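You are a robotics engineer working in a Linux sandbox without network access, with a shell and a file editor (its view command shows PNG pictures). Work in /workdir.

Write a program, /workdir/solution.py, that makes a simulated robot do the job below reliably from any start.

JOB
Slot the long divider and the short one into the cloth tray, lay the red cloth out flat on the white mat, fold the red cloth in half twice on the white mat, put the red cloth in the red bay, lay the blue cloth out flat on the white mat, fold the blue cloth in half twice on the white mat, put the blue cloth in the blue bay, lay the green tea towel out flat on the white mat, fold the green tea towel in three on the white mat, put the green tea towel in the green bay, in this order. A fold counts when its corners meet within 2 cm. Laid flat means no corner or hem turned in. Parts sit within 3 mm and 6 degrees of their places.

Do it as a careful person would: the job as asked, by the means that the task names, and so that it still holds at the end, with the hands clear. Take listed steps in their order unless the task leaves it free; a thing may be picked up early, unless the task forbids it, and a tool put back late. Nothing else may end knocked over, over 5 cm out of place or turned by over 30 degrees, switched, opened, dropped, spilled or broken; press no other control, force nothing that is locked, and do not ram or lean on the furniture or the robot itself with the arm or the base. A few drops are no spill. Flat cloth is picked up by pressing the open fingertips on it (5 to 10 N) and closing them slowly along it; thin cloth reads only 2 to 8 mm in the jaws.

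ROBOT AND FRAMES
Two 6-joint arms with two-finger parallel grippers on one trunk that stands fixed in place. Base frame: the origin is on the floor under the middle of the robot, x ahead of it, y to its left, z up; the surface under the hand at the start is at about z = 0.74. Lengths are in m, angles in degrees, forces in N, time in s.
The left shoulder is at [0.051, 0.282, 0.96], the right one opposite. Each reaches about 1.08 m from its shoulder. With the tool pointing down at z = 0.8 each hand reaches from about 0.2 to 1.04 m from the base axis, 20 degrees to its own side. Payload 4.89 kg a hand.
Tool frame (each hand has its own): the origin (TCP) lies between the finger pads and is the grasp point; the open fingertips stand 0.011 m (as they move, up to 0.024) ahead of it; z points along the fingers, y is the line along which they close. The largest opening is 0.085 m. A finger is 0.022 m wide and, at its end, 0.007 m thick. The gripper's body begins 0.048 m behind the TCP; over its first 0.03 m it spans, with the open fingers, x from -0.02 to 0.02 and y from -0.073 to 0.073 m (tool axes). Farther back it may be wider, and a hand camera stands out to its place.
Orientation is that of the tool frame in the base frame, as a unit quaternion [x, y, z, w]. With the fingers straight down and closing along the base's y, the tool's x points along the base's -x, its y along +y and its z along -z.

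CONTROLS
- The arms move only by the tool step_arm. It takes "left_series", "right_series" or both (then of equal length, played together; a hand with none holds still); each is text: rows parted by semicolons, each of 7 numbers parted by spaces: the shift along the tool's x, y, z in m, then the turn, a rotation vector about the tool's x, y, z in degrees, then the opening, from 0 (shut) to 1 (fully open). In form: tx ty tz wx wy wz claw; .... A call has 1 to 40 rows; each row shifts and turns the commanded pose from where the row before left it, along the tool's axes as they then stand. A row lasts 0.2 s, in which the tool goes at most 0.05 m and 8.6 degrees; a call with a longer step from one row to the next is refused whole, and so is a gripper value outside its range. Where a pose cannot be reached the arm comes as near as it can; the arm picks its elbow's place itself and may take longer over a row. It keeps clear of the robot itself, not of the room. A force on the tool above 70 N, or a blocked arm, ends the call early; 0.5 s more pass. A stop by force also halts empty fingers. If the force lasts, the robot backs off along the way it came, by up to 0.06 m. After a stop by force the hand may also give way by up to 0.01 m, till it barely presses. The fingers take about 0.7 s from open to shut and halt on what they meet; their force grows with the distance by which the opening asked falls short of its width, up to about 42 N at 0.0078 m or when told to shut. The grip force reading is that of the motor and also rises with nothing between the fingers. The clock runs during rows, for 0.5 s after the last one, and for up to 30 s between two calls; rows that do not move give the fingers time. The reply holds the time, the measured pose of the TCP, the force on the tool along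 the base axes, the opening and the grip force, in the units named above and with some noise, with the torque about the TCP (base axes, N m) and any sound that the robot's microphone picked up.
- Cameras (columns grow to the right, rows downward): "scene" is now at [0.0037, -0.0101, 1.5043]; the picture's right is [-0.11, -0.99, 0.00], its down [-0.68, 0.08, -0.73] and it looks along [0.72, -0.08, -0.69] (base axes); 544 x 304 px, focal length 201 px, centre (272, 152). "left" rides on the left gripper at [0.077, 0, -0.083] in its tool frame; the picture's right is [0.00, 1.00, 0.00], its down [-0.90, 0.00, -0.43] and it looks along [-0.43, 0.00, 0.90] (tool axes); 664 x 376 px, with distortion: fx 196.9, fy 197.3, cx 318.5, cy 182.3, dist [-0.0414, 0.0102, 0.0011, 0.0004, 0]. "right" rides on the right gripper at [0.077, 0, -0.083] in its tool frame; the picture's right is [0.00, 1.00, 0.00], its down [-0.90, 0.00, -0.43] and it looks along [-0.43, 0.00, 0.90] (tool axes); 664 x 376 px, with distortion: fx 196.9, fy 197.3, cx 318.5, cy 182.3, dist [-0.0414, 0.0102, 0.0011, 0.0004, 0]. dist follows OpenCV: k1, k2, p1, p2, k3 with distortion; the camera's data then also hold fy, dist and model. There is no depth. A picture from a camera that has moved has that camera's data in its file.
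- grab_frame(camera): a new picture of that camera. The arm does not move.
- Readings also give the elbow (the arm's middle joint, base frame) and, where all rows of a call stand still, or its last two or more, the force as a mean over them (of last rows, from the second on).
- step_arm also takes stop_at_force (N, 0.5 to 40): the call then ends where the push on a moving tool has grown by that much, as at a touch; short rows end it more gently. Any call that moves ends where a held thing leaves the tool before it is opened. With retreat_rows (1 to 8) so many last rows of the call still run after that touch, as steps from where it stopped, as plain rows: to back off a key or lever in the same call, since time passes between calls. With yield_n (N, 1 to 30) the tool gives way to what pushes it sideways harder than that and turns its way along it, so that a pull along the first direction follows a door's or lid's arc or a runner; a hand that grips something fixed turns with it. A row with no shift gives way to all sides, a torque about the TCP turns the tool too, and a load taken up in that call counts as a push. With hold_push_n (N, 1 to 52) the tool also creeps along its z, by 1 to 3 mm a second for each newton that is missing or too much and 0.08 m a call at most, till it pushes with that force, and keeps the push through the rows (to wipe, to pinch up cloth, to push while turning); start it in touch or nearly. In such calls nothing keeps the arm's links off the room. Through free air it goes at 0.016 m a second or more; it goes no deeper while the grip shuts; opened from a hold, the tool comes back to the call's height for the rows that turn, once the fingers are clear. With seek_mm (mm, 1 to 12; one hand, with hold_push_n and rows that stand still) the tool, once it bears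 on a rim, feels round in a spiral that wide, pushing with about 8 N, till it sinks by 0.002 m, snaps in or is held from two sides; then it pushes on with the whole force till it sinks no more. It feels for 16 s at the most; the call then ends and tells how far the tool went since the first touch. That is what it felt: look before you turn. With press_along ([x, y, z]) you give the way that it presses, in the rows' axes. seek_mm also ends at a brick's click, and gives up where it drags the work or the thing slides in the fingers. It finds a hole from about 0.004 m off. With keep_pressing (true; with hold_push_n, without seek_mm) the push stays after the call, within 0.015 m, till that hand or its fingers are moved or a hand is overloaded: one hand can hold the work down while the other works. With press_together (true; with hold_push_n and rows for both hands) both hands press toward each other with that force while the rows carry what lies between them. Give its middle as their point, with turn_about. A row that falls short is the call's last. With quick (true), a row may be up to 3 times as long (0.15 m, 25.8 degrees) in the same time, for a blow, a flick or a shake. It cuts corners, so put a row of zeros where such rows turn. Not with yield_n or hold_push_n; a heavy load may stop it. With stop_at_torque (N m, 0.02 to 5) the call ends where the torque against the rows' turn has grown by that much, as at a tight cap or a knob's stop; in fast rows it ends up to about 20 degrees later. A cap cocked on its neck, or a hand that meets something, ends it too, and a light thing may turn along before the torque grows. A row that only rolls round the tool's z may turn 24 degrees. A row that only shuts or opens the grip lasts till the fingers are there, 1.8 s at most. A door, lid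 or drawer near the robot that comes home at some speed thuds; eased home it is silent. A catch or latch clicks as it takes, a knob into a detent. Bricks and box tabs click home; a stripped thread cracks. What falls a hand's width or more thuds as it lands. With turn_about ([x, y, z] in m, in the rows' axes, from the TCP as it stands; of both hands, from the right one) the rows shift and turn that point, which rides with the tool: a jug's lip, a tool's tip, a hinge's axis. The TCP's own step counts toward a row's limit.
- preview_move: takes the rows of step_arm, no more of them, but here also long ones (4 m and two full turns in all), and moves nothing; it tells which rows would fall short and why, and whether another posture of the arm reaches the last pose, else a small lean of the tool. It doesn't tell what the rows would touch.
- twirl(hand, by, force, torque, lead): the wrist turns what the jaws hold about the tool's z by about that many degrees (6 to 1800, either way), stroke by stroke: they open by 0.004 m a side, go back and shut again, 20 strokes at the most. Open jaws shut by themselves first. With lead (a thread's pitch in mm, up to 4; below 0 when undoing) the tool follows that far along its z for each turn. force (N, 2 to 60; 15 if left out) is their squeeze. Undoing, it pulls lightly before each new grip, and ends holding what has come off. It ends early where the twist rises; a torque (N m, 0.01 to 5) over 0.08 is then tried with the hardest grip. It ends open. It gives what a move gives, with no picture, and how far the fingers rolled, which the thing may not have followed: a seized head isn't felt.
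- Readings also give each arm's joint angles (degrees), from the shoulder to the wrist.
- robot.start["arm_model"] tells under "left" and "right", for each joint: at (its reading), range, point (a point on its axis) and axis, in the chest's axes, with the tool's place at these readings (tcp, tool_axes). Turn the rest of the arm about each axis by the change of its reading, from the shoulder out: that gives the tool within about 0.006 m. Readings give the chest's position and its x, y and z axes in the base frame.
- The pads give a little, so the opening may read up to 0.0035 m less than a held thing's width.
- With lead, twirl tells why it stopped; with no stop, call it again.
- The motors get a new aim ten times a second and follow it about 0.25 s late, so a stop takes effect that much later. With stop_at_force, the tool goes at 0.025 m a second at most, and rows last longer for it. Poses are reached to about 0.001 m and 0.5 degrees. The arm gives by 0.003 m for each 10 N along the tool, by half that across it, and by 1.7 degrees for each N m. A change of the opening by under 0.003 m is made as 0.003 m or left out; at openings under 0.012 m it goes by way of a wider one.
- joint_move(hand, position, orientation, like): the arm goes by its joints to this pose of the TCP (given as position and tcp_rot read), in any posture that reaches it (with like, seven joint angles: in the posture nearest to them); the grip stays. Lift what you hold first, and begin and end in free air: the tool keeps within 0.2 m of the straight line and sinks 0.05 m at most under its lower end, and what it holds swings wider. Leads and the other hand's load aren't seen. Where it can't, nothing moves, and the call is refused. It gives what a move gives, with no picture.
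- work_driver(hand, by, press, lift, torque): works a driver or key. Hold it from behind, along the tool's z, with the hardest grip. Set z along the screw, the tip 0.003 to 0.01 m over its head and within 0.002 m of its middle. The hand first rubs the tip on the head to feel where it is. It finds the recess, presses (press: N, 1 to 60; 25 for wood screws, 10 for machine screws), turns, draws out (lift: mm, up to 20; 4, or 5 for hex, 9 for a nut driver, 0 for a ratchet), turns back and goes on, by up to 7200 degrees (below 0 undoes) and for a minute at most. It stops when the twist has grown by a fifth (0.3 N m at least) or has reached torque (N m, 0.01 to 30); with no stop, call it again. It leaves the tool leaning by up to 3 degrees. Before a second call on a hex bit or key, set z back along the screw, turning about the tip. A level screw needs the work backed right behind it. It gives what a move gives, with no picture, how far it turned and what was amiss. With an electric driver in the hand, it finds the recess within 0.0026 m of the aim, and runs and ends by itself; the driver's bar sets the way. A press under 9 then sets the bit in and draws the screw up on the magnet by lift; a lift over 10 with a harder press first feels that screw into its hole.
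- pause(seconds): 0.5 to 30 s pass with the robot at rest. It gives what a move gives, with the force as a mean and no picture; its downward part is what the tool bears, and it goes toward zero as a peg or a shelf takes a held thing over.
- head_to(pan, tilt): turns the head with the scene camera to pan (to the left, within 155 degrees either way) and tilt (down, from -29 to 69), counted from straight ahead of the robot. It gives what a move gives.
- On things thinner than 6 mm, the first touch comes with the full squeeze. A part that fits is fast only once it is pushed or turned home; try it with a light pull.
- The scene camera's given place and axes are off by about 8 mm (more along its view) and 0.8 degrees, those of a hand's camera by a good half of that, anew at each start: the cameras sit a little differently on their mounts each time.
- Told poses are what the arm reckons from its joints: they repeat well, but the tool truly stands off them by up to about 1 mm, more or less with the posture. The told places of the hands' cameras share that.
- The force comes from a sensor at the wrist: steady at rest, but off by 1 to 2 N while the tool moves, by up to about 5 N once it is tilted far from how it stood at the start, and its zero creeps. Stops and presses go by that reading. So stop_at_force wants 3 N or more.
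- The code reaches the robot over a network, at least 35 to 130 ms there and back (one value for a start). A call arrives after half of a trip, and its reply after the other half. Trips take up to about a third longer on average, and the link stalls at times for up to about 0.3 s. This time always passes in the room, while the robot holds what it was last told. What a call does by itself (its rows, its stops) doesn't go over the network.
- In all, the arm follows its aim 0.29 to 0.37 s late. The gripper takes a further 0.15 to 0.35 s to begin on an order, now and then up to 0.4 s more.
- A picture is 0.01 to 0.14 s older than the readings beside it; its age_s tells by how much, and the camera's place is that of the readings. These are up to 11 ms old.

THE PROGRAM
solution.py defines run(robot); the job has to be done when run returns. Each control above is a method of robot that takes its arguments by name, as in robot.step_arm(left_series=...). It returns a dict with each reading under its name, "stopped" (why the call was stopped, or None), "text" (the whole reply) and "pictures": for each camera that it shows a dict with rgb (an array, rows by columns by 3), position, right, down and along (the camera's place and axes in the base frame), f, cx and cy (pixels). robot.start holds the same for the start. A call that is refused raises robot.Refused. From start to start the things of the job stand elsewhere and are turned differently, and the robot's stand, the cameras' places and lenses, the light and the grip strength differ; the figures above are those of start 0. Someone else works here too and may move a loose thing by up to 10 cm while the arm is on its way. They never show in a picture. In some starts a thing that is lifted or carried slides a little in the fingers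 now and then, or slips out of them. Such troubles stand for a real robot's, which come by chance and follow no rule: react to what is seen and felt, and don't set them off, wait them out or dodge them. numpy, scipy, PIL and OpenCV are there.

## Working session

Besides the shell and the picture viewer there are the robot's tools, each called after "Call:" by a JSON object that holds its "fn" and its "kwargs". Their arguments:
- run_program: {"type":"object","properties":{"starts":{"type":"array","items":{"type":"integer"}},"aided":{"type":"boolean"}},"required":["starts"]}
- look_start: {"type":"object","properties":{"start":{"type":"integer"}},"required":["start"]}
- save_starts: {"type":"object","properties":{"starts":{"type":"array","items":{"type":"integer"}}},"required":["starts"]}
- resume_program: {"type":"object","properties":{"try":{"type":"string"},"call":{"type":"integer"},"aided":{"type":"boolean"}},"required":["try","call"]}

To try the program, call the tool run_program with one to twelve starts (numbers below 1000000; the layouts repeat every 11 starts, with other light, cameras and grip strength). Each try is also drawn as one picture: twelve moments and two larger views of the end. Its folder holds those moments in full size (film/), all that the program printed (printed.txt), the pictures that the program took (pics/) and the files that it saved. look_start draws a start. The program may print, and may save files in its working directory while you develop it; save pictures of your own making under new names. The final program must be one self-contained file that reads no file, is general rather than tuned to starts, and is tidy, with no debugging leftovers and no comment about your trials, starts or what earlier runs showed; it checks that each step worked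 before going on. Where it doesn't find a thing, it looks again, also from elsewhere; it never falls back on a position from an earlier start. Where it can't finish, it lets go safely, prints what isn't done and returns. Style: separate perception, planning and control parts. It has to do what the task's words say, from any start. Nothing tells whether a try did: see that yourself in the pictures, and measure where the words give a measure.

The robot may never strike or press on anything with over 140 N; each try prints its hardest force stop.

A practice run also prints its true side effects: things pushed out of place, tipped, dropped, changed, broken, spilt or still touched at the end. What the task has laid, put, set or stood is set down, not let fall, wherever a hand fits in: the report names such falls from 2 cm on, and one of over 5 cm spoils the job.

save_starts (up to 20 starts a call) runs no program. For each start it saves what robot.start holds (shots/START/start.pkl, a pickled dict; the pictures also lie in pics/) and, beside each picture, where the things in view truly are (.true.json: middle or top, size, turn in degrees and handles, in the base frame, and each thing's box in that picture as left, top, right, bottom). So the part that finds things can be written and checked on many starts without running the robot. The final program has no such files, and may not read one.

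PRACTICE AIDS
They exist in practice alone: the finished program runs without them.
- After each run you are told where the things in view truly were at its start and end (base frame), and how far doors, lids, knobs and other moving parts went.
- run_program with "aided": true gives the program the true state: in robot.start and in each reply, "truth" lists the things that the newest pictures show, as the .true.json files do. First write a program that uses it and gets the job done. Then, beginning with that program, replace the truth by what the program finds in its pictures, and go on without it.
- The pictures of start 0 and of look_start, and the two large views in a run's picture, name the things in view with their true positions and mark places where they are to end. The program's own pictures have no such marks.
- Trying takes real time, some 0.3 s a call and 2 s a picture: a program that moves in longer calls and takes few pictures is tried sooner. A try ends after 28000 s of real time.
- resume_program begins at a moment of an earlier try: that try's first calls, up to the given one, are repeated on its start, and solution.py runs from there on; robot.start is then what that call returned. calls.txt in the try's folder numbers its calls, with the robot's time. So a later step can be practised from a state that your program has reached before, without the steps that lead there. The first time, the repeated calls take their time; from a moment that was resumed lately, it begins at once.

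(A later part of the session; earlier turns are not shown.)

View /workdir/runs/055_start215/film.png

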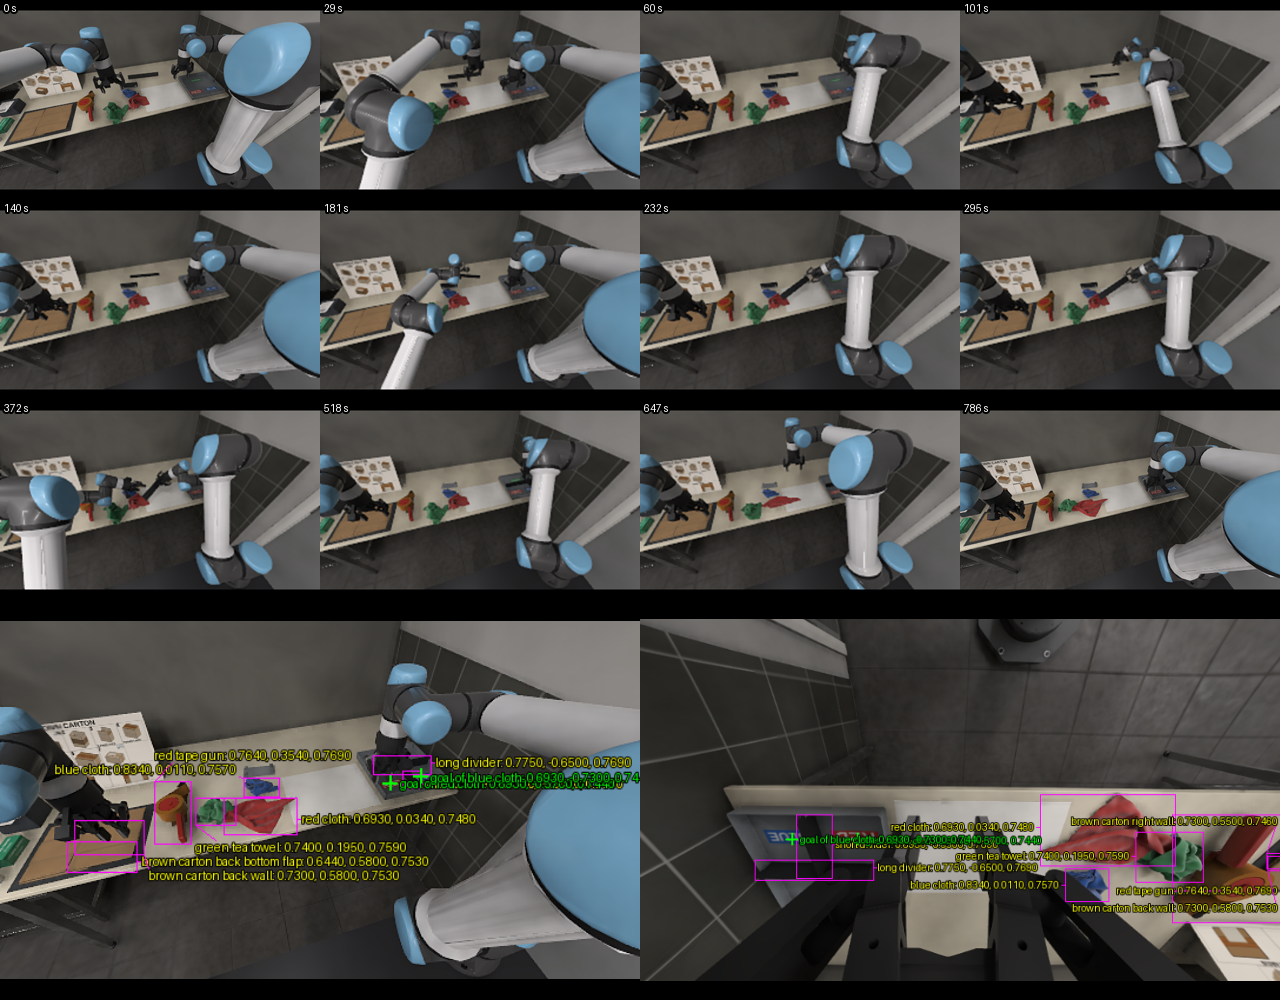

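```bash
cd /workdir; tar czf bak/dev_055.tgz dev solution.py; python3 -m py_compile solution.py && echo compiles; grep -n "^import\|^from" solution.py; grep -n -i "open(\|imwrite\|truth\|pickle\|debug\|layout\|trial\|earlier run" solution.py; grep -n "print(" solution.py; head -12 solution.py
```

```text
compiles
6:import itertools
7:from dataclasses import dataclass, replace
9:import cv2
10:import numpy as np
11:from scipy import ndimage, optimize
12:from scipy.spatial.transform import Rotation
2906:        print(f"Stopped because {setback}. Not done: {'; '.join(to_do)}.")
2910:        print(f"The hands stay where they are because {setback}.")
"""Slots two dividers into a tray, then spreads, folds and stows three cloths with a two-armed robot.

The file has five parts: geometry, perception, planning, control and the job itself.
Lengths are in metres and angles in degrees, in the robot's base frame.
"""
import itertools
from dataclasses import dataclass, replace

import cv2
import numpy as np
from scipy import ndimage, optimize
from scipy.spatial.transform import Rotation
```

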